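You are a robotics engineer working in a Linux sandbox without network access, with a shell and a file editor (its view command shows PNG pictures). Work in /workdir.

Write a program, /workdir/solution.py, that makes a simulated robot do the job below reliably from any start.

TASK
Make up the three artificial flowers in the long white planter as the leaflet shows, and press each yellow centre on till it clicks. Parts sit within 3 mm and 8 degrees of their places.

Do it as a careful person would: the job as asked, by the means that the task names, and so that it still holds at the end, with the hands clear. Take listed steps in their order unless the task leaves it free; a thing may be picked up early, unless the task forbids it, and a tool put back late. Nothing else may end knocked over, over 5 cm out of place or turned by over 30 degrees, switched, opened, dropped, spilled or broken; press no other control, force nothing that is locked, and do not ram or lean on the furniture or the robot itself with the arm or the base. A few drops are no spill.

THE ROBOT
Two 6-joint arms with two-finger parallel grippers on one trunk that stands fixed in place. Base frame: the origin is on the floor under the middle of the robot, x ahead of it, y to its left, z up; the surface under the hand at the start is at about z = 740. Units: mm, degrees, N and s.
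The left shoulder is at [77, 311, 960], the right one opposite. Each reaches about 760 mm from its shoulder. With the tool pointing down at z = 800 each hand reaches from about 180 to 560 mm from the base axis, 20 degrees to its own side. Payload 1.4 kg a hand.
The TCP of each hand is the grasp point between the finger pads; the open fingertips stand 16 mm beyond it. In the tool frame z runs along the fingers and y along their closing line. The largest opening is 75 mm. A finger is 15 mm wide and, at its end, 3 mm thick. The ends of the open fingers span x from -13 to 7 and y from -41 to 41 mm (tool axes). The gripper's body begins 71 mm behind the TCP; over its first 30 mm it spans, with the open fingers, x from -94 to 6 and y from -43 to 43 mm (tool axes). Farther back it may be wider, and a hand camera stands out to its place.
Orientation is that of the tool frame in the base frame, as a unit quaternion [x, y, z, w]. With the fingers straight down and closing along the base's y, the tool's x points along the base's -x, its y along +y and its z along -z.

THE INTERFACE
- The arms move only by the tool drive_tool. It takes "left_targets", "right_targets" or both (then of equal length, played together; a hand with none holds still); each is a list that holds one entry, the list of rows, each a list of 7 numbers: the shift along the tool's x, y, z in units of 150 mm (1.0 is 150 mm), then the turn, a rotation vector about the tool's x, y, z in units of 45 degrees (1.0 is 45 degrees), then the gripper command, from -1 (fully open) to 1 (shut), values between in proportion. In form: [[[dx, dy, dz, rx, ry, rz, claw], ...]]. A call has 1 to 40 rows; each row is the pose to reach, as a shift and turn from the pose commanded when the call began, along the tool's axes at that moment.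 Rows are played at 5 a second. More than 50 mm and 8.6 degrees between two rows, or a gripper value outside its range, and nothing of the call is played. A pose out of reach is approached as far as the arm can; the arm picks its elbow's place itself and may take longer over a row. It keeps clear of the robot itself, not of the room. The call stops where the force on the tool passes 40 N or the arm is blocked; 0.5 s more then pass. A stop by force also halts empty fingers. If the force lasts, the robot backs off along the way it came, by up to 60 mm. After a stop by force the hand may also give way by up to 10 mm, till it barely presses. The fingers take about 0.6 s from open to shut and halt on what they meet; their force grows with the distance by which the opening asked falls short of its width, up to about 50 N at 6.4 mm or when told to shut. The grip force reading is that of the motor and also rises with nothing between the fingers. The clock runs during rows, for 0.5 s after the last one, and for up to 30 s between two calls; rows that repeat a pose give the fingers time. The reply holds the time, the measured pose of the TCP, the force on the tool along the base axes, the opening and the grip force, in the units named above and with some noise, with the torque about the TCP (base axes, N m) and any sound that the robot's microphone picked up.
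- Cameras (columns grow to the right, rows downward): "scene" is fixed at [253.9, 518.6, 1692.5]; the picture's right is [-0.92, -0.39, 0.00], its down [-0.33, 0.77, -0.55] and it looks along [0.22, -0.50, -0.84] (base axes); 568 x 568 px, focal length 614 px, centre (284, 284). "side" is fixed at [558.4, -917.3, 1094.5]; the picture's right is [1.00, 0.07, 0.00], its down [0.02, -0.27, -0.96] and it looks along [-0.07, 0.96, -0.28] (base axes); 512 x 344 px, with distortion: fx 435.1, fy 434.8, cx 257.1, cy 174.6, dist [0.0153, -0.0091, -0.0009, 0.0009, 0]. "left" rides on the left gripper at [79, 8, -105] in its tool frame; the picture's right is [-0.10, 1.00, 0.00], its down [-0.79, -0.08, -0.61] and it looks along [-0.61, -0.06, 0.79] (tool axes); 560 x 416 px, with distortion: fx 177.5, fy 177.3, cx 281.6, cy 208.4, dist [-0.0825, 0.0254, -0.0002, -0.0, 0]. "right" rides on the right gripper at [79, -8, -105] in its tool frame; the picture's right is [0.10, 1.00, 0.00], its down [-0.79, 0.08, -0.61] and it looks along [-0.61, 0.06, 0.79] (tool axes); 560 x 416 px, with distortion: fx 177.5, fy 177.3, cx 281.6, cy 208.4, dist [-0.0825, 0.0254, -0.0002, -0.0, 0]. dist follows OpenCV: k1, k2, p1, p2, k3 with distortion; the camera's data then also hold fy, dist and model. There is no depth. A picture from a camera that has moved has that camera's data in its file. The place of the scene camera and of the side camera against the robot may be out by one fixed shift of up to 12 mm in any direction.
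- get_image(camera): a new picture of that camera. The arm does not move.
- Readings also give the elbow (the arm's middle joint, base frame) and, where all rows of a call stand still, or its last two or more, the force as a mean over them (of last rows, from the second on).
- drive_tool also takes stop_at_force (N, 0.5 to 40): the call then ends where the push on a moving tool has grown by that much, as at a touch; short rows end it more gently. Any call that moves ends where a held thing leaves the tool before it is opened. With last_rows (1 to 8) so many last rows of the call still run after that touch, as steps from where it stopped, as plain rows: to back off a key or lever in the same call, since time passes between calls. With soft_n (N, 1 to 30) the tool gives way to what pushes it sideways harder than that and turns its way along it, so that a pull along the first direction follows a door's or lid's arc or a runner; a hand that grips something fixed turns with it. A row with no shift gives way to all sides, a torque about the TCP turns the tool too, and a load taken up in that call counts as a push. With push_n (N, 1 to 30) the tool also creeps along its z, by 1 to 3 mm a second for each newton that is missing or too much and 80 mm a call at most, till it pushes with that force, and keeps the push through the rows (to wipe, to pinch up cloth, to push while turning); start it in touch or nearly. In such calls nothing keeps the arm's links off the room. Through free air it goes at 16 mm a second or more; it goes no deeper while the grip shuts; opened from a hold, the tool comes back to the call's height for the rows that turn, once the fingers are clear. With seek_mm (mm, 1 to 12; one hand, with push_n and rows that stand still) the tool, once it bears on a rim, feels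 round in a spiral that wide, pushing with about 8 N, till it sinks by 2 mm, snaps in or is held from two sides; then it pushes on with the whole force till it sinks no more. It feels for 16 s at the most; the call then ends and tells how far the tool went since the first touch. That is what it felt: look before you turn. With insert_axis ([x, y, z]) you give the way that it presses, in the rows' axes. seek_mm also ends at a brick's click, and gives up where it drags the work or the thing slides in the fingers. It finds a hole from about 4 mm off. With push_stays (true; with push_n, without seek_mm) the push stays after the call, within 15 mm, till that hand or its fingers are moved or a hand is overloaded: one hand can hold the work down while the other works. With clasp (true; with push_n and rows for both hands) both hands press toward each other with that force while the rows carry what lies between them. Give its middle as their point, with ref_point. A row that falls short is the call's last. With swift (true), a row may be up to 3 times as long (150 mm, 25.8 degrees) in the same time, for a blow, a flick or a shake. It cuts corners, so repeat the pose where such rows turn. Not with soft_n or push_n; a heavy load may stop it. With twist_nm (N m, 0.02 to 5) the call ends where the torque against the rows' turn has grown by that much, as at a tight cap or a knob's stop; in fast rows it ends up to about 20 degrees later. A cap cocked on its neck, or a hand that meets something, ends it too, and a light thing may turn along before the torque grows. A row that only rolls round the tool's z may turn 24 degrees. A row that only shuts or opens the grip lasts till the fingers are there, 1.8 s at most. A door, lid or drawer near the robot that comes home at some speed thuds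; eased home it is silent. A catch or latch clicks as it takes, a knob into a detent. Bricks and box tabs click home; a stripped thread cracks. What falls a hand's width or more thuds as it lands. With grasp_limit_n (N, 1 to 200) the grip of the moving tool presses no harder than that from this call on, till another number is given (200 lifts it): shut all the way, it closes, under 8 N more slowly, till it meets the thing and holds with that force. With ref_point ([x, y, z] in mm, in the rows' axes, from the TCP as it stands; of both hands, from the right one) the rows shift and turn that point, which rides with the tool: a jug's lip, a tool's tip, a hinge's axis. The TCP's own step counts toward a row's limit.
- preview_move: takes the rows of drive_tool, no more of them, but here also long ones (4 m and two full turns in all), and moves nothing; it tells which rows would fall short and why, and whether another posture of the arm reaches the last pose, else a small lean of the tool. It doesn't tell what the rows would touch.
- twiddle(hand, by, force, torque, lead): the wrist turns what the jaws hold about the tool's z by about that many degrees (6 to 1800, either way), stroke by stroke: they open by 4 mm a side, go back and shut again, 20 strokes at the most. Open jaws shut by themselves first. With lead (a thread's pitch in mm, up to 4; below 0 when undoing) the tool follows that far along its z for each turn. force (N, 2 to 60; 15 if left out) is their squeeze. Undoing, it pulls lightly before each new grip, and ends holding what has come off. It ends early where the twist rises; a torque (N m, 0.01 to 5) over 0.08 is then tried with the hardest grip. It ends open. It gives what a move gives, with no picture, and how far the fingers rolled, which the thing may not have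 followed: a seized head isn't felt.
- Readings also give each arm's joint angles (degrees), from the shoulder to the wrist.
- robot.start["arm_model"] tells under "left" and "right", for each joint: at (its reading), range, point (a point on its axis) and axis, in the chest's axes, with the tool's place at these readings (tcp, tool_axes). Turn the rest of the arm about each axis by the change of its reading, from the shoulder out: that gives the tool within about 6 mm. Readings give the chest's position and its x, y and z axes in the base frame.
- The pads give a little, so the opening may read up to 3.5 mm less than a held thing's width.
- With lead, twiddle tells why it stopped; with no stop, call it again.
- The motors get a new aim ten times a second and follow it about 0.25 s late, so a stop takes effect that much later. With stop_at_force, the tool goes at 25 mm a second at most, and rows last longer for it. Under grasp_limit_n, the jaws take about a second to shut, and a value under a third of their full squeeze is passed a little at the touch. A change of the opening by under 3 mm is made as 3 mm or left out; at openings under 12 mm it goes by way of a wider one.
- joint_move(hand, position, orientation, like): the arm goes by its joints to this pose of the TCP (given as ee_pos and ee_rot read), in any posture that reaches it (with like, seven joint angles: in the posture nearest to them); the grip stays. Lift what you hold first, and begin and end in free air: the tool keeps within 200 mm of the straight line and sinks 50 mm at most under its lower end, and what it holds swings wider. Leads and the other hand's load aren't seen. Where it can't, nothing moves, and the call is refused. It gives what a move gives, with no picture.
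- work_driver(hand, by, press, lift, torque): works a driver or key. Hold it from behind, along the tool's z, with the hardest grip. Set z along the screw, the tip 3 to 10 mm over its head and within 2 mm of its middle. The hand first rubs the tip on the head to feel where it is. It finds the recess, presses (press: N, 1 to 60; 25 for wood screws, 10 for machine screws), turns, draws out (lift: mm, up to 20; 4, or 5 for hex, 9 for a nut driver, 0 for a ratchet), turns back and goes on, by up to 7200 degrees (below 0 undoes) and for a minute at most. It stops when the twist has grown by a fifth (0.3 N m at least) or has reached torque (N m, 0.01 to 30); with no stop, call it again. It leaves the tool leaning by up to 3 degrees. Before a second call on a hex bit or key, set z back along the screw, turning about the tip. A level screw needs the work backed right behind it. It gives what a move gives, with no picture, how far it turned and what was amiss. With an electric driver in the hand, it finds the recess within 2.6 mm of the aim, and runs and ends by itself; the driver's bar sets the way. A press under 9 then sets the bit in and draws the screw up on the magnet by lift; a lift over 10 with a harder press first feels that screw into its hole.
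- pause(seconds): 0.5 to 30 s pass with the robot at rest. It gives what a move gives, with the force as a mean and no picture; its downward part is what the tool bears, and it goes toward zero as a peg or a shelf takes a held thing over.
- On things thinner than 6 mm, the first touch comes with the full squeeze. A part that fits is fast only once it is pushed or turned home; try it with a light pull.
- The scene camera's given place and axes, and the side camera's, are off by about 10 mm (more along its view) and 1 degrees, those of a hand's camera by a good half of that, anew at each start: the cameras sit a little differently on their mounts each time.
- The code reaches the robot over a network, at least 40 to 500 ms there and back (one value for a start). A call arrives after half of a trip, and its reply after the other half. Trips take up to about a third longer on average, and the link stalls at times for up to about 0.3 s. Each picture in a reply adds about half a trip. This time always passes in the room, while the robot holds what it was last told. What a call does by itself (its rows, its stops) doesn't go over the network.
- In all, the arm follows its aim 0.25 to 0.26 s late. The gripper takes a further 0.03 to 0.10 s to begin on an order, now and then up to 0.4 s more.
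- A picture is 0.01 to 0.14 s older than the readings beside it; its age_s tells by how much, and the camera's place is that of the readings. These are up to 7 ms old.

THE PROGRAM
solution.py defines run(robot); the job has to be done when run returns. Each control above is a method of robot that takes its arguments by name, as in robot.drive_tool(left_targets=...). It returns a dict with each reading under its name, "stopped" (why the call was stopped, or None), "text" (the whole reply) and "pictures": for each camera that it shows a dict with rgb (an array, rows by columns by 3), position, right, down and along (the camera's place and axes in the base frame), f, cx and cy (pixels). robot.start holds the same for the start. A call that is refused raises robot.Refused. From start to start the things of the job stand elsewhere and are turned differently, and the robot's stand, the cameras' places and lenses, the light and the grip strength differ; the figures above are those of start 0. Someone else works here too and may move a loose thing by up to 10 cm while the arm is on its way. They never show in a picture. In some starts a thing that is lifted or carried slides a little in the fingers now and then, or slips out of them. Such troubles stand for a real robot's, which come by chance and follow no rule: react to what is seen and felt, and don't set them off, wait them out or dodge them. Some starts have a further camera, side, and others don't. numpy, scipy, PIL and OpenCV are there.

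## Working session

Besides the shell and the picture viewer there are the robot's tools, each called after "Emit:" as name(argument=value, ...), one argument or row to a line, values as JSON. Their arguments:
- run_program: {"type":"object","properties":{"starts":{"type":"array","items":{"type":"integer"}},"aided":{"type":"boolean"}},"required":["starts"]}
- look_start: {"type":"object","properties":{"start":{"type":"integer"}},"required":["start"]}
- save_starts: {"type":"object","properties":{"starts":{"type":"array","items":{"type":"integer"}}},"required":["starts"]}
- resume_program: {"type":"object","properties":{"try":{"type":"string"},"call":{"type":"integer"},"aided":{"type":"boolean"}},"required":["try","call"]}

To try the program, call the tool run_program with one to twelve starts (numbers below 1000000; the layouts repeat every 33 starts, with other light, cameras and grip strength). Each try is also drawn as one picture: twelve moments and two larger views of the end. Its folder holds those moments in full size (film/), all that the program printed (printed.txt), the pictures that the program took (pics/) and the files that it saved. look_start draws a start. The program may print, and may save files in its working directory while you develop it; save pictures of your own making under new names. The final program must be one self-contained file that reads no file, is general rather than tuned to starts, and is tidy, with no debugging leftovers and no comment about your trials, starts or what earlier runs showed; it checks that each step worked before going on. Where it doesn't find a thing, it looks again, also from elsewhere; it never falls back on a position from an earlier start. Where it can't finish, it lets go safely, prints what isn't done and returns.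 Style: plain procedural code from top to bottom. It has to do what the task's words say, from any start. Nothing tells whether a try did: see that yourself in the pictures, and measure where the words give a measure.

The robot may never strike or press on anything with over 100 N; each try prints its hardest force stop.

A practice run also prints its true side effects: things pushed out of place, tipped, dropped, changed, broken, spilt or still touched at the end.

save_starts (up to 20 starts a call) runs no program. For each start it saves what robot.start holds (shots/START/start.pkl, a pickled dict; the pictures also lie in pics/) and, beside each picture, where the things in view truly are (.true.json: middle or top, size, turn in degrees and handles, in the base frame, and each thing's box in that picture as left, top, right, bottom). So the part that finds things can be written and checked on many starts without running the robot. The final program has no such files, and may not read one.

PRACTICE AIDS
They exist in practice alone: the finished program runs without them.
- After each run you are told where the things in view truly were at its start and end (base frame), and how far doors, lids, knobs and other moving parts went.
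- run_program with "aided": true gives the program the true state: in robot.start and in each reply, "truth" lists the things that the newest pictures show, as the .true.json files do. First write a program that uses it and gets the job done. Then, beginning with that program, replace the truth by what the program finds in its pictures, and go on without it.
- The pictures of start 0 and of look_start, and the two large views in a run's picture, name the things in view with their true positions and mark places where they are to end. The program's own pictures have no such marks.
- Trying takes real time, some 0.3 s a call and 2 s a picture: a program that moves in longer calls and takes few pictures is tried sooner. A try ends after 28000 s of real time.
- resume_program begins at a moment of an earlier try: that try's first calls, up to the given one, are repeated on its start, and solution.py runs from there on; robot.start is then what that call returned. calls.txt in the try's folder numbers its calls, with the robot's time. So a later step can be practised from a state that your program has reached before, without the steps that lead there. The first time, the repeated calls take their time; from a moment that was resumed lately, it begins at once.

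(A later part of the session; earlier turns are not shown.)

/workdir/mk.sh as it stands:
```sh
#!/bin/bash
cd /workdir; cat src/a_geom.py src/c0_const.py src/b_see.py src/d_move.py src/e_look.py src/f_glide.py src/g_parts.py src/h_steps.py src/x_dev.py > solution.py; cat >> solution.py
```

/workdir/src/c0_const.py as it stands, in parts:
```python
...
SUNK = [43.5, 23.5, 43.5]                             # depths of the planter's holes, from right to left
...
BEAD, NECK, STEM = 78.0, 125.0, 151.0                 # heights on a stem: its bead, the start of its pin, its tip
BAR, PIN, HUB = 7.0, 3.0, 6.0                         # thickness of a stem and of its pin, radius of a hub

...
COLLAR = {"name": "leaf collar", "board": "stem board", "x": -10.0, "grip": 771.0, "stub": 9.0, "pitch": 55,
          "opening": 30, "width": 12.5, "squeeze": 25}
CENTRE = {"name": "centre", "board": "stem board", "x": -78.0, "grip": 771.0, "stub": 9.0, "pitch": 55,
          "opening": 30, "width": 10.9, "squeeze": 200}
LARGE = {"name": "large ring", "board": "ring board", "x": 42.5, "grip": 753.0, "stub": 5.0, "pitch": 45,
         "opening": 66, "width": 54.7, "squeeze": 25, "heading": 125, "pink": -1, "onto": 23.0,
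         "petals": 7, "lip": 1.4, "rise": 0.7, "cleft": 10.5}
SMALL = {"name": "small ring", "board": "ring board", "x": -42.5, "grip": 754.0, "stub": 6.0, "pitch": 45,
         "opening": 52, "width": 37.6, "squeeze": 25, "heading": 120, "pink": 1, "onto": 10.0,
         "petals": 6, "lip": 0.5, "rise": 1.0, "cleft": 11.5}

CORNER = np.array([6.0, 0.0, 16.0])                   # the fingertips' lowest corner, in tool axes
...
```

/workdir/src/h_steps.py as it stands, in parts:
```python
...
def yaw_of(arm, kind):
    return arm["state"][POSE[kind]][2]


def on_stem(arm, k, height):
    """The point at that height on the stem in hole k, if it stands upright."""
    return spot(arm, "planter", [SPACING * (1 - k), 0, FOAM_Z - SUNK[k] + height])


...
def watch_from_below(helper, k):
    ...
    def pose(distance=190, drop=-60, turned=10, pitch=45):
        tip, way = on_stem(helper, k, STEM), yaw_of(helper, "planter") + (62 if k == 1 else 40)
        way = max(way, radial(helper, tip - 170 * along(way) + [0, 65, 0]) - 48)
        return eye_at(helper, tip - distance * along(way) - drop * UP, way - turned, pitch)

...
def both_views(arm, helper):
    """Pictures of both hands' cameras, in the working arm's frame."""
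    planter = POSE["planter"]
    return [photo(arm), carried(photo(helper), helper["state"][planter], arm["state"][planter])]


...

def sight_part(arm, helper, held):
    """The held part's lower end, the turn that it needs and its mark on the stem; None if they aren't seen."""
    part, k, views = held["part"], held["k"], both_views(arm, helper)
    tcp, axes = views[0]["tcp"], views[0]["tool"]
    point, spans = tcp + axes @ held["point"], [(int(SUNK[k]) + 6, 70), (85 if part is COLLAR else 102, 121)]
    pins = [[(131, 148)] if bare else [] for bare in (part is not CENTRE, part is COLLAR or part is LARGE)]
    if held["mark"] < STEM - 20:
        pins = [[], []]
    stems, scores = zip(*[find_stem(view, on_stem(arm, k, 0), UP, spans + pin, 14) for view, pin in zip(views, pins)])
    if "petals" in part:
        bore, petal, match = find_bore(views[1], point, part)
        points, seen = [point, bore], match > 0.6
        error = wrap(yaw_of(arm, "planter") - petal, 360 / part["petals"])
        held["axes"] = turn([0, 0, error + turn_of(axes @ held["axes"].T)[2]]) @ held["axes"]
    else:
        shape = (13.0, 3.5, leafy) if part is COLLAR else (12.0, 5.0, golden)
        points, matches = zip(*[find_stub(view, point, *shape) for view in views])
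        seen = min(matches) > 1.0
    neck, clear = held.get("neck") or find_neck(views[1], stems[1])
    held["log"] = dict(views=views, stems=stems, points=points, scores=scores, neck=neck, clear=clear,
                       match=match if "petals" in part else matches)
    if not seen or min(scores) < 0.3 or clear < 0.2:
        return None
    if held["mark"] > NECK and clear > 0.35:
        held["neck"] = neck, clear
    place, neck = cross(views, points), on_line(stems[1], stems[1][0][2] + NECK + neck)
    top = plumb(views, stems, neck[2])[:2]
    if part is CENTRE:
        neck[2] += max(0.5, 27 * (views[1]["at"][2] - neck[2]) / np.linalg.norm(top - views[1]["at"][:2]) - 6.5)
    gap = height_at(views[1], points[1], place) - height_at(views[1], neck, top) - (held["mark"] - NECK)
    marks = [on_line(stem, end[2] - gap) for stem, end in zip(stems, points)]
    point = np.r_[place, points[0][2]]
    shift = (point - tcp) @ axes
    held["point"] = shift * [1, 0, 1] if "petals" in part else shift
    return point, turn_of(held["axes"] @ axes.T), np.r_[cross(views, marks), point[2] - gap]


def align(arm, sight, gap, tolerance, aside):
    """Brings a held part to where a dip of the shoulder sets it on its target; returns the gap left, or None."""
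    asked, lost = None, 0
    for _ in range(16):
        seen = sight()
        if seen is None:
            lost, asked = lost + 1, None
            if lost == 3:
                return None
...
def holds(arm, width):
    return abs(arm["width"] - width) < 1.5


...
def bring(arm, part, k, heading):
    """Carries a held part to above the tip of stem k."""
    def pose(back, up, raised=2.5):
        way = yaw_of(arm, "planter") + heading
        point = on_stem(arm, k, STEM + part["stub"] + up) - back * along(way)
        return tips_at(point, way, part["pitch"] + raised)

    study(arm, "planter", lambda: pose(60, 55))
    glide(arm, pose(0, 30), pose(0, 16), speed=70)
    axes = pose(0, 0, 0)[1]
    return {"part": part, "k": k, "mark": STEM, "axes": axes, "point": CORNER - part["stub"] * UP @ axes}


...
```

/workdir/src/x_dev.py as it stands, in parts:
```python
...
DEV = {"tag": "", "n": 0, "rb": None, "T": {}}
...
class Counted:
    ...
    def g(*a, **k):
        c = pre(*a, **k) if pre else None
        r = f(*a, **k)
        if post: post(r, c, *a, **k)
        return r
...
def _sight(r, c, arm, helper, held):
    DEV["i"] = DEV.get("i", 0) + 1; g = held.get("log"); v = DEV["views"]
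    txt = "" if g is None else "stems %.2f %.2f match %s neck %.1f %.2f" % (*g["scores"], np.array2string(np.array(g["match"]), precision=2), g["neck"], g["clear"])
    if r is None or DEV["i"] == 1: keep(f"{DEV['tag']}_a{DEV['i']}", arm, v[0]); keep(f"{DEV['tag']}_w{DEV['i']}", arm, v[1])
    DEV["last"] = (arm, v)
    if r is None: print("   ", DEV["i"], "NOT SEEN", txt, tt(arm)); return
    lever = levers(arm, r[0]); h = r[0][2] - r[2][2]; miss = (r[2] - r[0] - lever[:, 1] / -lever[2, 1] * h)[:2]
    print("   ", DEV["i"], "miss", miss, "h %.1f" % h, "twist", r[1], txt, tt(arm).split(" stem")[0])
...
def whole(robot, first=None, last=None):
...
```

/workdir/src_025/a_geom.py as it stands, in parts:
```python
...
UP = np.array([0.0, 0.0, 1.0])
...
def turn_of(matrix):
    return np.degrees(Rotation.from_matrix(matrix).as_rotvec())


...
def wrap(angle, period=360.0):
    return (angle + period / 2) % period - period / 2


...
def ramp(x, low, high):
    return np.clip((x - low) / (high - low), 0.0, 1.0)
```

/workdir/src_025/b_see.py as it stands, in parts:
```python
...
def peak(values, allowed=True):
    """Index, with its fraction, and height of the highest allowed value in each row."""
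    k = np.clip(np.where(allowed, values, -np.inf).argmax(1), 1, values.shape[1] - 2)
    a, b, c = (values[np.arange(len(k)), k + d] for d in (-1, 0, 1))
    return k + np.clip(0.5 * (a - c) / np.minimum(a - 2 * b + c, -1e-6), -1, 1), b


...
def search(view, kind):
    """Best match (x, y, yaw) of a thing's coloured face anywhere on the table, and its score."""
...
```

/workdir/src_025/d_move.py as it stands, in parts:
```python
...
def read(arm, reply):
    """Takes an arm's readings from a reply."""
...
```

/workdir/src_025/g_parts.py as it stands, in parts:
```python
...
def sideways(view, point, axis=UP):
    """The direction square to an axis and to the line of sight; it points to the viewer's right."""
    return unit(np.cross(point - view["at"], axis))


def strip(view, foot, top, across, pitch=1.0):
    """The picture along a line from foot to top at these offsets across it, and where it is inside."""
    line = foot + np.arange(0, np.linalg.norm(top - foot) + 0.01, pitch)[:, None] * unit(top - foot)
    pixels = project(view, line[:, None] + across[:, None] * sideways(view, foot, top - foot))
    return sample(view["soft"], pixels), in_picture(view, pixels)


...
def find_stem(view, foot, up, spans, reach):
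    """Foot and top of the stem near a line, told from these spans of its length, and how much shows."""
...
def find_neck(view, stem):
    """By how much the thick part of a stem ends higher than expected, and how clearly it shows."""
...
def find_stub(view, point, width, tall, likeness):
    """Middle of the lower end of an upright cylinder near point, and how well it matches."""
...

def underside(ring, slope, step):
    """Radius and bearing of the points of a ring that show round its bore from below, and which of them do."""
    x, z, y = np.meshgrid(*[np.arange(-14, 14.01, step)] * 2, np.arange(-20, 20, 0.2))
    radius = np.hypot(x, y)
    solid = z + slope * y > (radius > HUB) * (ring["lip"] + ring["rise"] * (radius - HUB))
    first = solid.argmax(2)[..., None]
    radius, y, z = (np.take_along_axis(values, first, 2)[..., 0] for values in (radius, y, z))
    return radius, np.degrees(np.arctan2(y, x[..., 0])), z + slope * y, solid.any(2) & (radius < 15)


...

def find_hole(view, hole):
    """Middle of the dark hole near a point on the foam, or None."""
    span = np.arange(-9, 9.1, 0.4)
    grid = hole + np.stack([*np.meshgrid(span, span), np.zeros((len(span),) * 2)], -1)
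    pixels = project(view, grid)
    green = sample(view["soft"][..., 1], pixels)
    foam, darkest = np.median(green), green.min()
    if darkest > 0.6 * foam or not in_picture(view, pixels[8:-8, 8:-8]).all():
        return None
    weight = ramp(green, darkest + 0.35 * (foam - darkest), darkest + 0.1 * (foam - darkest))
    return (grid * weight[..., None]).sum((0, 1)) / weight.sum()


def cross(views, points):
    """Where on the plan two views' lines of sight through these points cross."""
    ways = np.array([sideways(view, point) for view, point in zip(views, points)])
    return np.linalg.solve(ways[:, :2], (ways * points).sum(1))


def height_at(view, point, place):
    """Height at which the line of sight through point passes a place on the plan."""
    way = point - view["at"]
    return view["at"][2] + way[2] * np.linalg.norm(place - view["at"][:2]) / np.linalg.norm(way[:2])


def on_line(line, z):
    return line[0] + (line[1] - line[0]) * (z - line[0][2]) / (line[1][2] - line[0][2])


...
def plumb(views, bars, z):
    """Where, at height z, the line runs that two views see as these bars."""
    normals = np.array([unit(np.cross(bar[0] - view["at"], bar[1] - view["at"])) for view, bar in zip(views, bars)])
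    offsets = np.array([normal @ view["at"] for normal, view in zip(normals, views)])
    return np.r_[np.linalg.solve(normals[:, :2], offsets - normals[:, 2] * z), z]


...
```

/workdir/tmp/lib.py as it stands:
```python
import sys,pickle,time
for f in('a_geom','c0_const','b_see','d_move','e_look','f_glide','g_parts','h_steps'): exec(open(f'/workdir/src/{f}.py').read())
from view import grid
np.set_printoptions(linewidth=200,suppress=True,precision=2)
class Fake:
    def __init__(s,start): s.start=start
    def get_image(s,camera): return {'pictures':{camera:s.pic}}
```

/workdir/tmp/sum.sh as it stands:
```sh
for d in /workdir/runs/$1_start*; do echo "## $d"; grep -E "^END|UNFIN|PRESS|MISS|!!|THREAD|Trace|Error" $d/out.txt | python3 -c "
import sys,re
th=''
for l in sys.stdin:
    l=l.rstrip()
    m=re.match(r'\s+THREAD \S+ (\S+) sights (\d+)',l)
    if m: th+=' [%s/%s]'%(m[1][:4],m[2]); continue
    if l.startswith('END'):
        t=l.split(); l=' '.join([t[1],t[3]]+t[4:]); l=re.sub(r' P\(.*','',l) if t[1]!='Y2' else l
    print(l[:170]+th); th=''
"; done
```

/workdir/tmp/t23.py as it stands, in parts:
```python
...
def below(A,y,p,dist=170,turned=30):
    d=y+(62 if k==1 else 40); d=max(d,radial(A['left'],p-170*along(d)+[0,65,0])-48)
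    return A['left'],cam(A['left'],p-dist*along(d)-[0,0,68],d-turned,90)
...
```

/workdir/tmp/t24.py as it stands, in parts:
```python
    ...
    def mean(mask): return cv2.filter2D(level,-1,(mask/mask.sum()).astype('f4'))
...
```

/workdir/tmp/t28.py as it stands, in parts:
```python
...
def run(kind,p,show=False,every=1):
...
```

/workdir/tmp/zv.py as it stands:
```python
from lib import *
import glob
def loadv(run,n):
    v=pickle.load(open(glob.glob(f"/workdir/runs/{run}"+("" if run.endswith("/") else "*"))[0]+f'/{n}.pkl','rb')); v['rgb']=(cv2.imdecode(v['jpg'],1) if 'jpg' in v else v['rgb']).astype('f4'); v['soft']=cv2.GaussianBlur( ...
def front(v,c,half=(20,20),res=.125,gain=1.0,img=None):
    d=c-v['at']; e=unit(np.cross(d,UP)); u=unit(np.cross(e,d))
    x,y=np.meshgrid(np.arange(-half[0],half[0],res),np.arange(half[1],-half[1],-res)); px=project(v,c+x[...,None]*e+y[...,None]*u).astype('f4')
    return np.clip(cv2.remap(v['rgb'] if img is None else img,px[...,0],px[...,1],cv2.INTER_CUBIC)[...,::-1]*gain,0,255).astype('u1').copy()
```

```bash
cd /workdir/tmp; python - <<'E'
from t28 import *
for p in (dict(hub=5.7,lip=1.5,rise=1.2,cleft=10.,wide=.18,bore=2.4,cl=1,li=1.,pet=.3,out=.4,blur=.9,band=1.1,rad=12),dict(hub=5.7,lip=1.5,rise=.7,cleft=10.,wide=.18,bore=2.4,cl=1,li=1.,pet=.3,out=.4,blur=.9,band=1.1,rad=12),dict(hub=5.7,lip=1.5,rise=.95,cleft=10.,wide=.18,bore=2.4,cl=1,li=1.,pet=.3,out=.3,blur=.9,band=1.1,rad=12)):
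    for k in 'sl':
        v,r=run(k,p); print(p['rise'],k,r.min(0),r.mean(0),r.max(0),(r[:,0]-r[:,1]).min())
E
cat > t29.py <<'E'
from zv import *
from t20 import draw
E
sed -n 1,25p t20.py
```

```text
1.2 s [0.66 0.35] [0.72 0.4 ] [0.75 0.45] 0.28675982
1.2 l [0.68 0.31] [0.75 0.37] [0.8  0.44] 0.3242497
0.7 s [0.6  0.34] [0.69 0.39] [0.72 0.43] 0.22575235
0.7 l [0.69 0.32] [0.8  0.38] [0.87 0.46] 0.30695024
0.95 s [0.64 0.35] [0.7 0.4] [0.73 0.44] 0.24876529
0.95 l [0.7  0.32] [0.77 0.37] [0.82 0.45] 0.3296429
from zv import *
ims=[]
def draw(v,c,pts,lines=(),half=(22,66),dz=42,txt=''):
    res=.25; x=np.arange(-half[0],half[0],res); col=strip(dict(v,soft=v['rgb']),c-[0,0,dz+half[1]],c+[0,0,half[1]-dz],x,res)[0][::-1]
    im=np.ascontiguousarray((255*(np.clip(col,0,255)/255.)**.6).astype('u1')[...,::-1]); e=sideways(v,c); n=np.cross(UP,e)
    def px(p):
        d=p-v['at']; p=v['at']+d*((c-v['at'])@n)/(d@n); return (int(((p-c)@e+half[0])/res*16),int((half[1]-dz-(p-c)[2])/res*16))
    for p in pts: cv2.circle(im,px(p),40,(0,0,255),1,cv2.LINE_AA,4)
    for l in lines: cv2.line(im,px(l[0]),px(l[1]),(255,0,255),1,cv2.LINE_AA,4)
    cv2.putText(im,txt,(3,12),0,.45,(0,255,255),1); return im
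if __name__=='__main__':
  for run,names in (('019_start31',[(f'{t}{k}_a',f'{t}{k}_w',t,k) for t in 'CY' for k in range(3)]+[(f'{t}{k}_a',None,t,k) for t in 'LS' for k in range(3)]),('023_start31',[('a0','w0','Y',0)]),('021_start31',[('a','w','Y',0)])):
    for a,w,t,k in names:
        A=loadv(run,a); V=[A]
        if w: W=loadv(run,w); V.append(carried(W,W['state'][18:21],A['state'][18:21]))
        foot=placed(A['state'][18:21],[70*(1-k),0,FOAM_Z-SUNK[k]]); c=A['tcp']+A['tool']@CORNER
        spans={'C':[(int(SUNK[k])+5,71),(85,121),(129,147)],'L':[(int(SUNK[k])+5,68),(100,121),(129,147)]}.get(t,[(int(SUNK[k])+5,68),(100,120)])
        for v in V:
            st,sc=find_stem(v,foot,UP,spans,12); dz,ns=find_neck(v,st); up=unit(st[1]-st[0]); pts=[st[0]+up*(NECK+dz)]
            out=f'{a} {v["hand"]} stem {sc:.2f} lean {np.degrees(up@sideways(v,c)):.1f} neck {dz:.1f} {ns:.2f}'
            if t in 'CY':
                p,s=find_stub(v,c-[0,0,7],*((13,3.5,leafy) if t=='C' else (12,5,golden))); pts.append(p)
                out+=f' stub {s:.2f} side {(p-c)@sideways(v,c):.2f} z {(p-c)[2]:.1f} gap {p[2]-pts[0][2]-26:.1f} off {(p-st[1])@sideways(v,c):.2f}'
            print(out); ims.append(draw(v,c,pts,[st],txt=a))
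  grid(ims,11)
```

```bash
cd /workdir; cat > tmp/ed.py <<'E'
def sub(f,a,b):
    s=open('/workdir/src/'+f).read(); assert s.count(a)==1,(f,a,s.count(a)); open('/workdir/src/'+f,'w').write(s.replace(a,b))
def cut(f,a,b,new):
    s=open('/workdir/src/'+f).read(); i=s.index(a); j=s.index(b,i+1) if b else len(s); open('/workdir/src/'+f,'w').write(s[:i]+new+s[j:])
E
python - <<'E'
import sys; sys.path.insert(0,'tmp')
from ed import *
cut('g_parts.py','def underside(','def find_hole(','''def underside(slope, step):
    """Radius, bearing and height of the points of a ring that show round its bore from below."""
    x, z, y = np.meshgrid(*[np.arange(-14, 14.01, step)] * 2, np.arange(-20, 20, 0.2))
    radius = np.hypot(x, y)
    solid = z + slope * y > (radius > HUB) * (LIP + 1.1 * (radius - HUB))
    first = solid.argmax(2)[..., None]
    radius, y, z = (np.take_along_axis(values, first, 2)[..., 0] for values in (radius, y, z))
    return np.where(solid.any(2), radius, 99), np.degrees(np.arctan2(y, x[..., 0])), z + slope * y


def find_bore(view, point, petals):
    """Middle of a ring's bore seen from below near point, and how well it matches."""
    def blurred(image, width, height=None):
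        return cv2.GaussianBlur(image.astype(np.float32), (0, 0), sigmaX=width / step, sigmaY=(height or width) / step)

    step, reach, period = 0.4, 30.0, 360 / petals
    span = np.arange(-reach, reach + 0.01, step)
    level = np.sqrt(strip(view, point - reach * UP, point + reach * UP, span, step)[0].mean(2)).astype(np.float32)
    radius, angle, height = underside((point[2] - view["at"][2]) / np.linalg.norm((point - view["at"])[:2]), step)
    scores = []
    for petal in np.arange(6) * period / 6:
        cleft = period / 2 - np.abs(wrap(angle - petal, period)) < 0.18 * period * ramp(radius, 10, HUB)
        shade = np.where(radius > 16, 0.35, np.where(height < 0.15, radius < 2.4, 0.3 + 0.7 * (cleft | (height < LIP))))
        model = blurred(1 - shade, 0.9)
        scores.append(cv2.matchTemplate(level - blurred(level, 1.1), model - blurred(model, 1.1),
                                        cv2.TM_CCOEFF_NORMED, mask=(radius < 12).astype(np.float32)))
    scores = np.nan_to_num(scores, posinf=0.0).max(0)
    i, j = np.add(np.unravel_index(scores.argmax(), scores.shape), len(radius) // 2)
    dark, index = -blurred(level, 0.8, 0.3), np.arange(len(span))
    row = peak(dark[None, :, j], np.abs(index - i) < 3)[0][0]
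    column = peak(dark[None, round(row)], np.abs(index - j) < 4)[0][0]
    return point + (column * step - reach) * sideways(view, point) + (row * step - reach) * UP, scores.max()


''')
sub('c0_const.py','BAR, PIN, HUB = 7.0, 3.0, 6.0                         # thickness of a stem and of its pin, radius of a hub','''BAR, PIN = 7.0, 3.0                                   # thickness of a stem and of its pin
HUB, LIP = 5.7, 1.5                                   # radius of a ring's hub, and how far it stands out below''')
sub('c0_const.py','''"width": 54.7, "squeeze": 25, "heading": 125, "pink": -1, "onto": 23.0,
         "petals": 7, "lip": 1.4, "rise": 0.7, "cleft": 10.5}''','''"width": 55.4, "squeeze": 25, "heading": 125, "pink": -1, "onto": 23.0, "petals": 7}''')
sub('c0_const.py','''"pink": 1, "onto": 10.0,
         "petals": 6, "lip": 0.5, "rise": 1.0, "cleft": 11.5}''','''"pink": 1, "onto": 10.0, "petals": 6}''')
sub('h_steps.py','return abs(arm["width"] - width) < 1.5','return abs(arm["width"] - width) < 2.2')
sub('h_steps.py','yaw_of(helper, "planter") + (62 if k == 1 else 40)','yaw_of(helper, "planter") + 60')
cut('h_steps.py','def sight_part(','def align(','''def sight_part(arm, helper, held):
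    """The held part's lower end, the turn that it needs and its mark on the stem; None if they aren't seen."""
    part, k, views = held["part"], held["k"], both_views(arm, helper)
    tcp, axes = views[0]["tcp"], views[0]["tool"]
    point, spans = tcp + axes @ held["point"], [(int(SUNK[k]) + 6, 70), (85 if part is COLLAR else 102, 121)]
    bare = [part is not CENTRE and held["mark"] > NECK, (part is COLLAR or part is LARGE) and held["mark"] > NECK]
    stems, scores = zip(*[find_stem(view, on_stem(arm, k, rise), UP, spans + [(131, 148)] * pin, 14)
                          for view, pin, rise in zip(views, bare, (3, held["rise"]))])
    if "petals" in part:
        bore, matches = find_bore(views[1], point + (held["rise"] - 5) * UP, part["petals"])
        points, seen = [point, bore], matches > 0.52
    else:
        shape = (13.0, 3.5, leafy) if part is COLLAR else (12.0, 5.0, golden)
        points, matches = zip(*[find_stub(view, point, *shape) for view in views])
        seen = min(matches) > 0.4
    neck, clear = (0, 1) if "neck" in held else find_neck(views[1], stems[1])
    held["log"] = dict(views=views, stems=stems, points=points, scores=scores, neck=neck + held["rise"], clear=clear, match=matches)
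    if not seen or min(scores) < 0.3 or clear < 0.2:
        return None
    held["rise"], held["neck"] = held["rise"] + neck, True
    place, neck = cross(views, points), on_line(stems[1], stems[1][0][2] + NECK + neck)
    top = plumb(views, stems, neck[2])[:2]
    if part is CENTRE:
        neck[2] += max(0.5, 27 * (views[1]["at"][2] - neck[2]) / np.linalg.norm(top - views[1]["at"][:2]) - 6.5)
    gap = height_at(views[1], points[1], place) - height_at(views[1], neck, top) - (held["mark"] - NECK)
    marks = [on_line(stem, end[2] - gap) for stem, end in zip(stems, points)]
    point = np.r_[place, points[0][2]]
    shift = (point - tcp) @ axes
    held["point"] = shift * [1, 0, 1] if "petals" in part else shift
    return point, turn_of(held["axes"] @ axes.T), np.r_[cross(views, marks), point[2] - gap]


''')
sub('h_steps.py','''return {"part": part, "k": k, "mark": STEM, "axes": axes, "point": CORNER - part["stub"] * UP @ axes}''','''return {"part": part, "k": k, "mark": STEM, "axes": axes, "point": CORNER - part["stub"] * UP @ axes,
            "rise": 9.0 if "petals" in part else 4.0}''')
sub('x_dev.py','''(*g["scores"], np.array2string''','''(*g["scores"], np.array2string''')
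sub('x_dev.py','''g["neck"], g["clear"])
''','''g["neck"], g["clear"])
    if g and DEV["i"] == 1: txt += " side %.1f %.1f" % tuple((st[1] - on_stem(arm, held["k"], STEM)) @ sideways(w, st[1]) for w, st in zip(v, g["stems"]))
''')
E
./mk.sh <<'E'
def run(robot): whole(robot)
E
cd tmp; python - <<'E'
from zv import *
for run,n in(('029_start1/','S0_w3'),('029_start5/','L1_w4'),('029_start2/','L0_w1')):
    w,a=loadv(run,n),loadv(run,n.replace('_w','_a')); p=a['tcp']+a['tool']@CORNER-2*UP
    t=time.time(); b,m=find_bore(w,p,6+(n[0]=='L')); print((b-p)@sideways(w,p),(b-p)[2],m,time.time()-t)
E
```

```text
-4.3331715941428754 1.2950634241103671 0.74068326 0.14407014846801758
-3.672733443975447 -1.4560255289077304 0.67245203 0.09858226776123047
-5.722375273704547 6.181163299083664 0.7860588 0.10167288780212402
```

Emit:
run_program(
  starts=[1,31,2,9,5,12,20,27],
  aided=true,
)

```text
start 1: the program ran to its end; ended at 69 s after 70 calls; force stops 0; side effects: fl stem2 is still touched; picture: runs/030_start1/film.png
truly, at the start (base frame, mm): flower planter middle [546.0, -64.0, 770.0], turned -92.0 degrees; flower stem middle [611.0, 405.0, 819.0], turned 99.0 degrees; leaf collar middle [541.0, 394.0, 772.0], turned 9.0 degrees; large petal ring middle [585.0, -323.0, 756.0], turned 87.0 degrees; small petal ring middle [495.0, -389.0, 757.0], turned 87.0 degrees; flower stem middle [621.0, 335.0, 819.0], turned 99.0 degrees; leaf collar middle [552.0, 324.0, 772.0], turned 9.0 degrees; large petal ring middle [580.0, -393.0, 756.0], turned 87.0 degrees; small petal ring middle [504.0, -249.0, 757.0], turned 87.0 degrees; flower stem middle [632.0, 266.0, 819.0], turned 99.0 degrees; leaf collar middle [563.0, 255.0, 772.0], turned 9.0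 degrees; large petal ring middle [589.0, -253.0, 756.0], turned 87.0 degrees; small petal ring middle [500.0, -319.0, 757.0], turned 87.0 degrees; flower centre middle [474.0, 383.0, 770.0], turned 99.0 degrees; flower centre middle [485.0, 314.0, 770.0], turned 99.0 degrees; flower centre middle [496.0, 245.0, 770.0], turned 99.0 degrees
truly, at the end (base frame, mm): flower planter middle [546.0, -64.0, 770.0], turned -92.0 degrees; flower stem middle [611.0, 405.0, 819.0], turned 99.0 degrees; leaf collar middle [541.0, 394.0, 772.0], turned 9.0 degrees; large petal ring middle [585.0, -323.0, 756.0], turned 87.0 degrees; small petal ring middle [495.0, -389.0, 757.0], turned 87.0 degrees; flower stem middle [621.0, 335.0, 819.0], turned 99.0 degrees; leaf collar middle [552.0, 324.0, 772.0], turned 9.0 degrees; large petal ring middle [580.0, -393.0, 756.0], turned 87.0 degrees; small petal ring middle [504.0, -249.0, 757.0], turned 87.0 degrees; flower stem middle [548.0, -137.0, 882.0], turned 62.0 degrees; leaf collar middle [563.0, 255.0, 772.0], turned 9.0 degrees; large petal ring middle [589.0, -253.0, 756.0], turned 87.0 degrees; small petal ring middle [500.0, -319.0, 757.0], turned 87.0 degrees; petal board middle [545.0, -321.0, 748.0], turned -93.0 degrees; flower leaflet middle [798.0, -77.0, 873.0], turned -90.0 degrees

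start 31: the program ran to its end; ended at 576 s after 433 calls; force stops 0; side effects: fl inner1 is still touched; picture: runs/030_start31/film.png
truly, at the start (base frame, mm): flower planter middle [555.0, -40.0, 770.0], turned -110.0 degrees; flower stem middle [620.0, 396.0, 819.0], turned 97.0 degrees; leaf collar middle [551.0, 387.0, 772.0], turned 7.0 degrees; large petal ring middle [562.0, -325.0, 756.0], turned 96.0 degrees; small petal ring middle [485.0, -404.0, 757.0], turned 96.0 degrees; flower stem middle [629.0, 326.0, 819.0], turned 97.0 degrees; leaf collar middle [559.0, 318.0, 772.0], turned 7.0 degrees; large petal ring middle [569.0, -394.0, 756.0], turned 96.0 degrees; small petal ring middle [470.0, -265.0, 757.0], turned 96.0 degrees; flower stem middle [637.0, 257.0, 819.0], turned 97.0 degrees; leaf collar middle [568.0, 248.0, 772.0], turned 7.0 degrees; large petal ring middle [554.0, -255.0, 756.0], turned 96.0 degrees; small petal ring middle [477.0, -335.0, 757.0], turned 96.0 degrees; flower centre middle [483.0, 379.0, 770.0], turned 97.0 degrees; flower centre middle [492.0, 310.0, 770.0], turned 97.0 degrees; flower centre middle [500.0, 240.0, 770.0], turned 97.0 degrees
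truly, at the end (base frame, mm): flower planter middle [555.0, -40.0, 770.0], turned -110.0 degrees; flower stem middle [580.0, 25.0, 829.0], turned 60.0 degrees; leaf collar middle [579.0, 26.0, 839.0], turned -18.0 degrees; large petal ring middle [579.0, 26.0, 887.0], turned 95.0 degrees; small petal ring middle [530.0, -106.0, 897.0], turned 128.0 degrees; flower stem middle [553.0, -42.0, 850.0], turned 62.0 degrees; leaf collar middle [553.0, -43.0, 859.0], turned -73.0 degrees; large petal ring middle [551.0, -44.0, 907.0], turned 148.0 degrees; small petal ring middle [552.0, -45.0, 946.0], turned 128.0 degrees; flower stem middle [531.0, -106.0, 829.0], turned 60.0 degrees; leaf collar middle [530.0, -105.0, 839.0], turned -19.0 degrees; large petal ring middle [530.0, -105.0, 887.0], turned 96.0 degrees; small petal ring middle [477.0, -335.0, 757.0], turned 96.0 degrees; flower centre middle [492.0, 310.0, 770.0], turned 97.0 degrees; flower centre middle [500.0, 240.0, 770.0], turned 97.0 degrees; flower leaflet middle [818.0, -57.0, 873.0], turned -96.0 degrees

start 2: the program ran to its end; ended at 624 s after 428 calls; force stops 0; side effects: fl inner1 is still touched; picture: runs/030_start2/film.png
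truly, at the start (base frame, mm): flower planter middle [533.0, -47.0, 770.0], turned -100.0 degrees; flower stem middle [608.0, 382.0, 819.0], turned 113.0 degrees; leaf collar middle [543.0, 354.0, 772.0], turned 23.0 degrees; large petal ring middle [549.0, -321.0, 756.0], turned 96.0 degrees; small petal ring middle [472.0, -400.0, 757.0], turned 96.0 degrees; flower stem middle [635.0, 317.0, 819.0], turned 113.0 degrees; leaf collar middle [570.0, 290.0, 772.0], turned 23.0 degrees; large petal ring middle [556.0, -391.0, 756.0], turned 96.0 degrees; small petal ring middle [458.0, -261.0, 757.0], turned 96.0 degrees; flower stem middle [662.0, 252.0, 819.0], turned 113.0 degrees; leaf collar middle [597.0, 225.0, 772.0], turned 23.0 degrees; large petal ring middle [542.0, -251.0, 756.0], turned 96.0 degrees; small petal ring middle [465.0, -330.0, 757.0], turned 96.0 degrees; flower centre middle [480.0, 328.0, 770.0], turned 113.0 degrees; flower centre middle [508.0, 263.0, 770.0], turned 113.0 degrees; flower centre middle [535.0, 199.0, 770.0], turned 113.0 degrees
truly, at the end (base frame, mm): flower planter middle [533.0, -47.0, 770.0], turned -100.0 degrees; flower stem middle [546.0, 22.0, 829.0], turned 72.0 degrees; leaf collar middle [546.0, 22.0, 839.0], turned -5.0 degrees; large petal ring middle [545.0, 22.0, 887.0], turned 104.0 degrees; small petal ring middle [522.0, -116.0, 897.0], turned 139.0 degrees; flower stem middle [533.0, -50.0, 850.0], turned 74.0 degrees; leaf collar middle [533.0, -50.0, 859.0], turned -64.0 degrees; large petal ring middle [531.0, -52.0, 907.0], turned 165.0 degrees; small petal ring middle [532.0, -52.0, 941.0], turned 139.0 degrees; flower stem middle [522.0, -116.0, 829.0], turned 72.0 degrees; leaf collar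 middle [522.0, -116.0, 839.0], turned -9.0 degrees; large petal ring middle [521.0, -115.0, 887.0], turned 107.0 degrees; small petal ring middle [467.0, -331.0, 757.0], turned 96.0 degrees; flower centre middle [480.0, 330.0, 770.0], turned 113.0 degrees; flower centre middle [507.0, 265.0, 770.0], turned 113.0 degrees; flower centre middle [534.0, 201.0, 770.0], turned 113.0 degrees

start 9: the program ran to its end; ended at 949 s after 684 calls; force stops 0; side effects: none; picture: runs/030_start9/film.png
truly, at the start (base frame, mm): flower planter middle [520.0, -57.0, 770.0], turned -92.0 degrees; flower stem middle [623.0, 348.0, 819.0], turned 79.0 degrees; leaf collar middle [554.0, 361.0, 772.0], turned -11.0 degrees; large petal ring middle [576.0, -317.0, 756.0], turned 93.0 degrees; small petal ring middle [494.0, -391.0, 757.0], turned 93.0 degrees; flower stem middle [610.0, 279.0, 819.0], turned 79.0 degrees; leaf collar middle [541.0, 292.0, 772.0], turned -11.0 degrees; large petal ring middle [579.0, -387.0, 756.0], turned 93.0 degrees; small petal ring middle [488.0, -251.0, 757.0], turned 93.0 degrees; flower stem middle [597.0, 211.0, 819.0], turned 79.0 degrees; leaf collar middle [528.0, 223.0, 772.0], turned -11.0 degrees; large petal ring middle [573.0, -247.0, 756.0], turned 93.0 degrees; small petal ring middle [491.0, -321.0, 757.0], turned 93.0 degrees; flower centre middle [488.0, 374.0, 770.0], turned 79.0 degrees; flower centre middle [475.0, 305.0, 770.0], turned 79.0 degrees; flower centre middle [461.0, 236.0, 770.0], turned 79.0 degrees
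truly, at the end (base frame, mm): flower planter middle [520.0, -57.0, 770.0], turned -92.0 degrees; flower stem middle [522.0, 13.0, 829.0], turned 45.0 degrees; leaf collar middle [522.0, 13.0, 839.0], turned 2.0 degrees; large petal ring middle [521.0, 13.0, 887.0], turned 111.0 degrees; small petal ring middle [517.0, -127.0, 897.0], turned 147.0 degrees; flower stem middle [519.0, -60.0, 850.0], turned 44.0 degrees; leaf collar middle [519.0, -61.0, 859.0], turned -56.0 degrees; large petal ring middle [519.0, -63.0, 907.0], turned 119.0 degrees; small petal ring middle [519.0, -64.0, 917.0], turned 86.0 degrees; flower stem middle [518.0, -127.0, 829.0], turned 49.0 degrees; leaf collar middle [518.0, -127.0, 839.0], turned -1.0 degrees; large petal ring middle [517.0, -126.0, 887.0], turned 114.0 degrees; small petal ring middle [521.0, 13.0, 897.0], turned 145.0 degrees; flower centre middle [522.0, 13.0, 906.0], turned 59.0 degrees; flower centre middle [519.0, -64.0, 926.0], turned 54.0 degrees; flower centre middle [517.0, -127.0, 906.0], turned 49.0 degrees

start 5: the program ran to its end; ended at 637 s after 448 calls; force stops 0; side effects: fl inner1 is still touched; picture: runs/030_start5/film.png
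truly, at the start (base frame, mm): flower planter middle [537.0, -59.0, 770.0], turned -81.0 degrees; flower stem middle [624.0, 357.0, 819.0], turned 97.0 degrees; leaf collar middle [555.0, 348.0, 772.0], turned 7.0 degrees; large petal ring middle [585.0, -309.0, 756.0], turned 90.0 degrees; small petal ring middle [500.0, -380.0, 757.0], turned 90.0 degrees; flower stem middle [633.0, 288.0, 819.0], turned 97.0 degrees; leaf collar middle [564.0, 278.0, 772.0], turned 7.0 degrees; large petal ring middle [585.0, -379.0, 756.0], turned 90.0 degrees; small petal ring middle [500.0, -240.0, 757.0], turned 90.0 degrees; flower stem middle [642.0, 218.0, 819.0], turned 97.0 degrees; leaf collar middle [573.0, 209.0, 772.0], turned 7.0 degrees; large petal ring middle [585.0, -239.0, 756.0], turned 90.0 degrees; small petal ring middle [500.0, -310.0, 757.0], turned 90.0 degrees; flower centre middle [487.0, 339.0, 770.0], turned 97.0 degrees; flower centre middle [496.0, 270.0, 770.0], turned 97.0 degrees; flower centre middle [505.0, 200.0, 770.0], turned 97.0 degrees
truly, at the end (base frame, mm): flower planter middle [537.0, -59.0, 770.0], turned -81.0 degrees; flower stem middle [526.0, 11.0, 829.0], turned 64.0 degrees; leaf collar middle [526.0, 11.0, 839.0], turned 10.0 degrees; large petal ring middle [525.0, 11.0, 887.0], turned 125.0 degrees; small petal ring middle [547.0, -128.0, 897.0], turned 158.0 degrees; flower stem middle [537.0, -58.0, 849.0], turned 65.0 degrees; leaf collar middle [536.0, -58.0, 859.0], turned -45.0 degrees; large petal ring middle [536.0, -58.0, 907.0], turned 126.0 degrees; small petal ring middle [536.0, -59.0, 952.0], turned 98.0 degrees; flower stem middle [548.0, -128.0, 829.0], turned 69.0 degrees; leaf collar middle [548.0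, -127.0, 839.0], turned 12.0 degrees; large petal ring middle [547.0, -127.0, 887.0], turned 125.0 degrees; small petal ring middle [499.0, -309.0, 757.0], turned 91.0 degrees; flower centre middle [487.0, 339.0, 770.0], turned 97.0 degrees; flower centre middle [496.0, 270.0, 770.0], turned 97.0 degrees; flower centre middle [505.0, 201.0, 770.0], turned 97.0 degrees

start 12: the program ran to its end; ended at 552 s after 430 calls; force stops 0; side effects: fl inner1 is still touched; picture: runs/030_start12/film.png
truly, at the start (base frame, mm): flower planter middle [536.0, -59.0, 770.0], turned -84.0 degrees; flower stem middle [622.0, 322.0, 819.0], turned 68.0 degrees; leaf collar middle [557.0, 349.0, 772.0], turned -22.0 degrees; large petal ring middle [585.0, -309.0, 756.0], turned 90.0 degrees; small petal ring middle [500.0, -380.0, 757.0], turned 90.0 degrees; flower stem middle [595.0, 258.0, 819.0], turned 68.0 degrees; leaf collar middle [531.0, 284.0, 772.0], turned -22.0 degrees; large petal ring middle [585.0, -379.0, 756.0], turned 90.0 degrees; small petal ring middle [500.0, -240.0, 757.0], turned 90.0 degrees; flower stem middle [569.0, 193.0, 819.0], turned 68.0 degrees; leaf collar middle [504.0, 219.0, 772.0], turned -22.0 degrees; large petal ring middle [585.0, -239.0, 756.0], turned 90.0 degrees; small petal ring middle [500.0, -310.0, 757.0], turned 90.0 degrees; flower centre middle [494.0, 375.0, 770.0], turned 68.0 degrees; flower centre middle [468.0, 310.0, 770.0], turned 68.0 degrees; flower centre middle [441.0, 245.0, 770.0], turned 68.0 degrees
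truly, at the end (base frame, mm): flower planter middle [536.0, -60.0, 770.0], turned -84.0 degrees; flower stem middle [530.0, 10.0, 829.0], turned 36.0 degrees; leaf collar middle [529.0, 10.0, 839.0], turned 6.0 degrees; large petal ring middle [529.0, 11.0, 887.0], turned 122.0 degrees; small petal ring middle [543.0, -130.0, 897.0], turned 153.0 degrees; flower stem middle [534.0, -61.0, 850.0], turned 36.0 degrees; leaf collar middle [534.0, -62.0, 859.0], turned -48.0 degrees; large petal ring middle [532.0, -63.0, 907.0], turned 119.0 degrees; small petal ring middle [533.0, -65.0, 944.0], turned 96.0 degrees; flower stem middle [544.0, -129.0, 829.0], turned 37.0 degrees; leaf collar middle [544.0, -129.0, 839.0], turned 6.0 degrees; large petal ring middle [543.0, -129.0, 887.0], turned 121.0 degrees; small petal ring middle [500.0, -312.0, 757.0], turned 90.0 degrees; flower centre middle [495.0, 374.0, 770.0], turned 68.0 degrees; flower centre middle [468.0, 310.0, 770.0], turned 68.0 degrees; flower centre middle [441.0, 245.0, 770.0], turned 68.0 degrees

start 20: the program ran to its end; ended at 257 s after 223 calls; force stops 0; side effects: fl leaves1 is still touched; picture: runs/030_start20/film.png
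truly, at the start (base frame, mm): flower planter middle [546.0, -31.0, 770.0], turned -97.0 degrees; flower stem middle [628.0, 342.0, 819.0], turned 94.0 degrees; leaf collar middle [558.0, 337.0, 772.0], turned 4.0 degrees; large petal ring middle [569.0, -319.0, 756.0], turned 89.0 degrees; small petal ring middle [483.0, -389.0, 757.0], turned 89.0 degrees; flower stem middle [633.0, 272.0, 819.0], turned 94.0 degrees; leaf collar middle [563.0, 267.0, 772.0], turned 4.0 degrees; large petal ring middle [568.0, -389.0, 756.0], turned 89.0 degrees; small petal ring middle [484.0, -249.0, 757.0], turned 89.0 degrees; flower stem middle [637.0, 202.0, 819.0], turned 94.0 degrees; leaf collar middle [567.0, 198.0, 772.0], turned 4.0 degrees; large petal ring middle [569.0, -249.0, 756.0], turned 89.0 degrees; small petal ring middle [484.0, -319.0, 757.0], turned 89.0 degrees; flower centre middle [490.0, 333.0, 770.0], turned 94.0 degrees; flower centre middle [495.0, 263.0, 770.0], turned 94.0 degrees; flower centre middle [499.0, 193.0, 770.0], turned 94.0 degrees
truly, at the end (base frame, mm): flower planter middle [546.0, -31.0, 770.0], turned -97.0 degrees; flower stem middle [555.0, 39.0, 829.0], turned 64.0 degrees; leaf collar middle [558.0, 335.0, 772.0], turned 3.0 degrees; large petal ring middle [569.0, -319.0, 756.0], turned 89.0 degrees; small petal ring middle [483.0, -389.0, 757.0], turned 89.0 degrees; flower stem middle [545.0, -34.0, 850.0], turned 68.0 degrees; leaf collar middle [545.0, -38.0, 922.0], turned -60.0 degrees; large petal ring middle [568.0, -389.0, 756.0], turned 89.0 degrees; small petal ring middle [484.0, -249.0, 757.0], turned 89.0 degrees; flower stem middle [537.0, -100.0, 829.0], turned 62.0 degrees; leaf collar middle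 [537.0, -99.0, 839.0], turned -6.0 degrees; large petal ring middle [569.0, -249.0, 756.0], turned 89.0 degrees; small petal ring middle [484.0, -319.0, 757.0], turned 89.0 degrees; flower centre middle [495.0, 262.0, 770.0], turned 93.0 degrees; flower centre middle [499.0, 192.0, 770.0], turned 93.0 degrees; petal board middle [529.0, -320.0, 748.0], turned -91.0 degrees

start 27: the program ran to its end; ended at 597 s after 432 calls; force stops 0; side effects: fl inner1 is still touched; picture: runs/030_start27/film.png
truly, at the start (base frame, mm): flower planter middle [552.0, -33.0, 770.0], turned -92.0 degrees; flower stem middle [616.0, 388.0, 819.0], turned 111.0 degrees; leaf collar middle [550.0, 362.0, 772.0], turned 21.0 degrees; large petal ring middle [577.0, -319.0, 756.0], turned 94.0 degrees; small petal ring middle [497.0, -395.0, 757.0], turned 94.0 degrees; flower stem middle [641.0, 322.0, 819.0], turned 111.0 degrees; leaf collar middle [576.0, 297.0, 772.0], turned 21.0 degrees; large petal ring middle [582.0, -388.0, 756.0], turned 94.0 degrees; small petal ring middle [488.0, -255.0, 757.0], turned 94.0 degrees; flower stem middle [666.0, 257.0, 819.0], turned 111.0 degrees; leaf collar middle [601.0, 232.0, 772.0], turned 21.0 degrees; large petal ring middle [573.0, -249.0, 756.0], turned 94.0 degrees; small petal ring middle [493.0, -325.0, 757.0], turned 94.0 degrees; flower centre middle [487.0, 338.0, 770.0], turned 111.0 degrees; flower centre middle [512.0, 273.0, 770.0], turned 111.0 degrees; flower centre middle [537.0, 207.0, 770.0], turned 111.0 degrees
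truly, at the end (base frame, mm): flower planter middle [552.0, -33.0, 770.0], turned -91.0 degrees; flower stem middle [554.0, 37.0, 829.0], turned 76.0 degrees; leaf collar middle [554.0, 37.0, 839.0], turned 3.0 degrees; large petal ring middle [554.0, 38.0, 887.0], turned 114.0 degrees; small petal ring middle [550.0, -103.0, 897.0], turned 147.0 degrees; flower stem middle [552.0, -36.0, 850.0], turned 74.0 degrees; leaf collar middle [551.0, -36.0, 859.0], turned -56.0 degrees; large petal ring middle [551.0, -38.0, 907.0], turned 130.0 degrees; small petal ring middle [551.0, -36.0, 946.0], turned 87.0 degrees; flower stem middle [551.0, -103.0, 829.0], turned 78.0 degrees; leaf collar middle [550.0, -102.0, 839.0], turned 0.0 degrees; large petal ring middle [550.0, -102.0, 887.0], turned 115.0 degrees; small petal ring middle [492.0, -325.0, 757.0], turned 94.0 degrees; flower centre middle [486.0, 338.0, 770.0], turned 111.0 degrees; flower centre middle [512.0, 273.0, 770.0], turned 111.0 degrees; flower centre middle [537.0, 208.0, 770.0], turned 111.0 degrees
```

```bash
cd /workdir; sed -i 's/print(l\[:170\]+th)/t=l.split(" "); l=l if not re.match("[sCLSY][012] ",l) else " ".join(t[:2])+" "+(lambda p:" ".join(p[:1]+p[1:][-1:]) if t[0][0]!="Y" else " ".join(p))(re.findall(r"\\w+\\(.*?\\)",l)); print(l[:170]+th)/' tmp/sum.sh; cat > tmp/sum.py <<'E'
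import sys,re,glob
for d in sorted(glob.glob(f'/workdir/runs/{sys.argv[1]}_start*')):
    print('##',d[14:]); th=''; row=''
    for l in open(d+'/out.txt'):
        l=l.rstrip(); m=re.match(r'\s+THREAD \S+ (\S+) sights (\d+)',l)
        if m: th+='[%s/%s]'%(m[1][:4],m[2])
        elif l.startswith('END'):
            t=l.split(); p=[x for x in re.findall(r'\w+\(.*?\)',l) if x[0]!='P']
            if t[1][0]=='Y': print(t[1],t[3],*p,th)
            else:
                row+=' '.join([t[1]]+p[-1:])+th+'  '
                if t[1][1]=='2': print(row,'t',t[3]); row=''
            th=''
        elif re.search('UNFIN|PRESS|MISS|!!|Trace|Error|NOTE',l):
            if row: print(row); row=''
            print('   ',l[:170].strip(),th if 'UNFIN' in l else '')
E
python tmp/sum.py 030
```

```text
## 030_start1
    UNFINISHED s0 a stem doesn't go into its hole [None/16]
## 030_start12
s0 st(1 0 0 t0)[11.2/7]  s1 st(0 0 0 t0)[11.0/4]  s2 st(0 0 0 t0)[9.28/5]   t 133.5
C0 co(1 1 0 y0 t0)[0.12/2][7.60/4]  C1 co(0 0 0 y1 t0)[1.81/3][11.5/5]  C2 co(0 0 0 y0 t0)[0.85/2][11.7/6]   t 302.4
L0 la(0 1 0 y-1 t1)[13.2/3]  L1 la(0 1 0 y0 t0)[13.1/5]  L2 la(0 1 0 y0 t0)[14.5/5]   t 457.3
S0 sm(0 0 0 y-3 t0)[11.1/7]  
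    UNFINISHED S1 a small ring doesn't go on its pin [None/4]
## 030_start2
s0 st(0 0 0 t0)[12.2/3]  s1 st(0 0 0 t0)[6.92/5]  s2 st(1 -1 0 t0)[6.85/3]   t 143.7
C0 co(1 0 0 y1 t0)[0.30/2][10.5/4]  C1 co(0 0 0 y1 t0)[1.85/3][11.9/10]  C2 co(1 -1 0 y4 t0)[2.18/2][9.77/4]   t 332.9
L0 la(0 1 0 y1 t1)[11.0/5]  L1 la(-1 0 0 y8 t0)[13.4/3]  L2 la(0 0 0 y-2 t1)[13.4/11]   t 518.0
S0 sm(1 0 0 y-1 t0)[8.30/2]  
    UNFINISHED S1 a small ring doesn't go on its pin [None/5]
## 030_start20
s0 st(0 0 0 t0)[11.1/4]  s1 st(0 1 0 t0)[14.3/3]  s2 st(0 0 0 t0)[9.14/2]   t 124.1
C0 co(0 0 0 y1 t0)[1.53/4][13.5/7]  
    UNFINISHED C1 a leaf collar doesn't go down its stem [1.67/4][None/20]
## 030_start27
s0 st(0 0 0 t0)[8.55/5]  s1 st(0 0 0 t0)[9.24/2]  s2 st(1 0 0 t0)[8.36/3]   t 137.0
C0 co(-1 0 0 y0 t0)[0.01/4][13.5/6]  C1 co(0 0 0 y0 t0)[-0.7/3][11.8/8]  C2 co(1 0 0 y4 t0)[3.05/4][12.5/6]   t 327.1
L0 la(-1 1 0 y0 t1)[11.3/6]  L1 la(-1 1 0 y-1 t1)[11.9/10]  L2 la(1 1 0 y-1 t0)[11.0/2]   t 499.2
S0 sm(-1 0 0 y-2 t1)[9.61/4]  
    UNFINISHED S1 a small ring doesn't go on its pin [None/4]
## 030_start31
s0 st(-1 1 0 t0)[8.14/6]  s1 st(0 0 0 t0)[10.1/5]  s2 st(0 0 0 t0)[10.2/3]   t 137.8
C0 co(-1 1 0 y1 t0)[2.84/3][9.70/5]  C1 co(0 0 0 y2 t0)[5.06/2][13.0/8]  C2 co(0 0 0 y2 t0)[0.73/4][10.9/9]   t 323.2
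L0 la(-1 1 0 y0 t0)[13.5/6]  L1 la(-1 1 0 y2 t0)[12.3/4]  L2 la(0 0 0 y-1 t1)[10.8/5]   t 483.8
S0 sm(-1 0 0 y-2 t0)[7.77/2]  
    UNFINISHED S1 a small ring doesn't go on its pin [None/4]
## 030_start5
s0 st(0 0 0 t0)[9.88/9]  s1 st(0 0 0 t0)[12.1/4]  s2 st(0 1 0 t0)[8.36/4]   t 156.0
C0 co(0 0 0 y3 t0)[3.15/3][10.2/8]  C1 co(-1 1 0 y1 t0)[-1.4/3][9.74/7]  C2 co(0 1 0 y1 t0)[0.81/2][11.0/4]   t 350.5
L0 la(-1 1 0 y0 t0)[12.4/7]  L1 la(-1 1 0 y0 t0)[12.5/6]  L2 la(-1 1 0 y0 t0)[11.8/2]   t 526.7
S0 sm(-1 0 0 y-1 t0)[9.29/8]  
    UNFINISHED S1 a small ring doesn't go on its pin [None/4]
## 030_start9
s0 st(-1 0 0 t0)[10.4/4]  s1 st(-1 0 0 t0)[12.5/4]  s2 st(0 0 0 t0)[8.15/1]   t 143.1
C0 co(0 0 0 y0 t0)[-1.6/6][9.04/10]  C1 co(-1 0 0 y2 t0)[0.00/3][11.4/17]  C2 co(0 0 0 y4 t0)[-0.2/3][10.1/11]   t 391.6
L0 la(-1 1 0 y0 t0)[12.4/4]  L1 la(-1 1 0 y6 t0)[15.8/9]  L2 la(0 1 0 y-3 t0)[10.6/3]   t 573.3
S0 sm(-1 0 0 y-1 t0)[10.6/3]  S1 sm(-1 -7 0 y-2 t3)[9.08/5]  S2 sm(0 0 0 y-3 t0)[8.91/5]   t 746.3
    !! 588 drive_tool None snap 
    PRESS True (517 -126 906 y49 t2) stem(517 -126 830 y49 t1) (520 -57 770 y-92 t0) 
Y0 824.7 st(0 0 0 t0) co(0 0 0 y1 t0) la(-1 1 0 y0 t0) sm(-1 0 0 y-1 t0) ce(-1 0 0 t0) [5.81/11]
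    !! 630 drive_tool None snap 
    PRESS True (519 -65 926 y54 t3) stem(519 -61 850 y44 t3) (520 -57 770 y-92 t0) 
Y1 885.3 st(-1 -3 1 t3) co(-1 -4 0 y1 t3) la(-1 -6 0 y5 t4) sm(-1 -7 0 y-2 t4) ce(-1 -7 0 t3) [4.15/4]
    !! 677 drive_tool None snap 
    PRESS True (522 14 906 y59 t1) stem(522 13 830 y45 t0) (520 -57 770 y-92 t0) 
Y2 948.4 st(0 0 0 t0) co(0 0 0 y4 t0) la(-1 0 0 y-3 t0) sm(-1 0 0 y-3 t0) ce(0 0 0 t0) [6.90/6]
```

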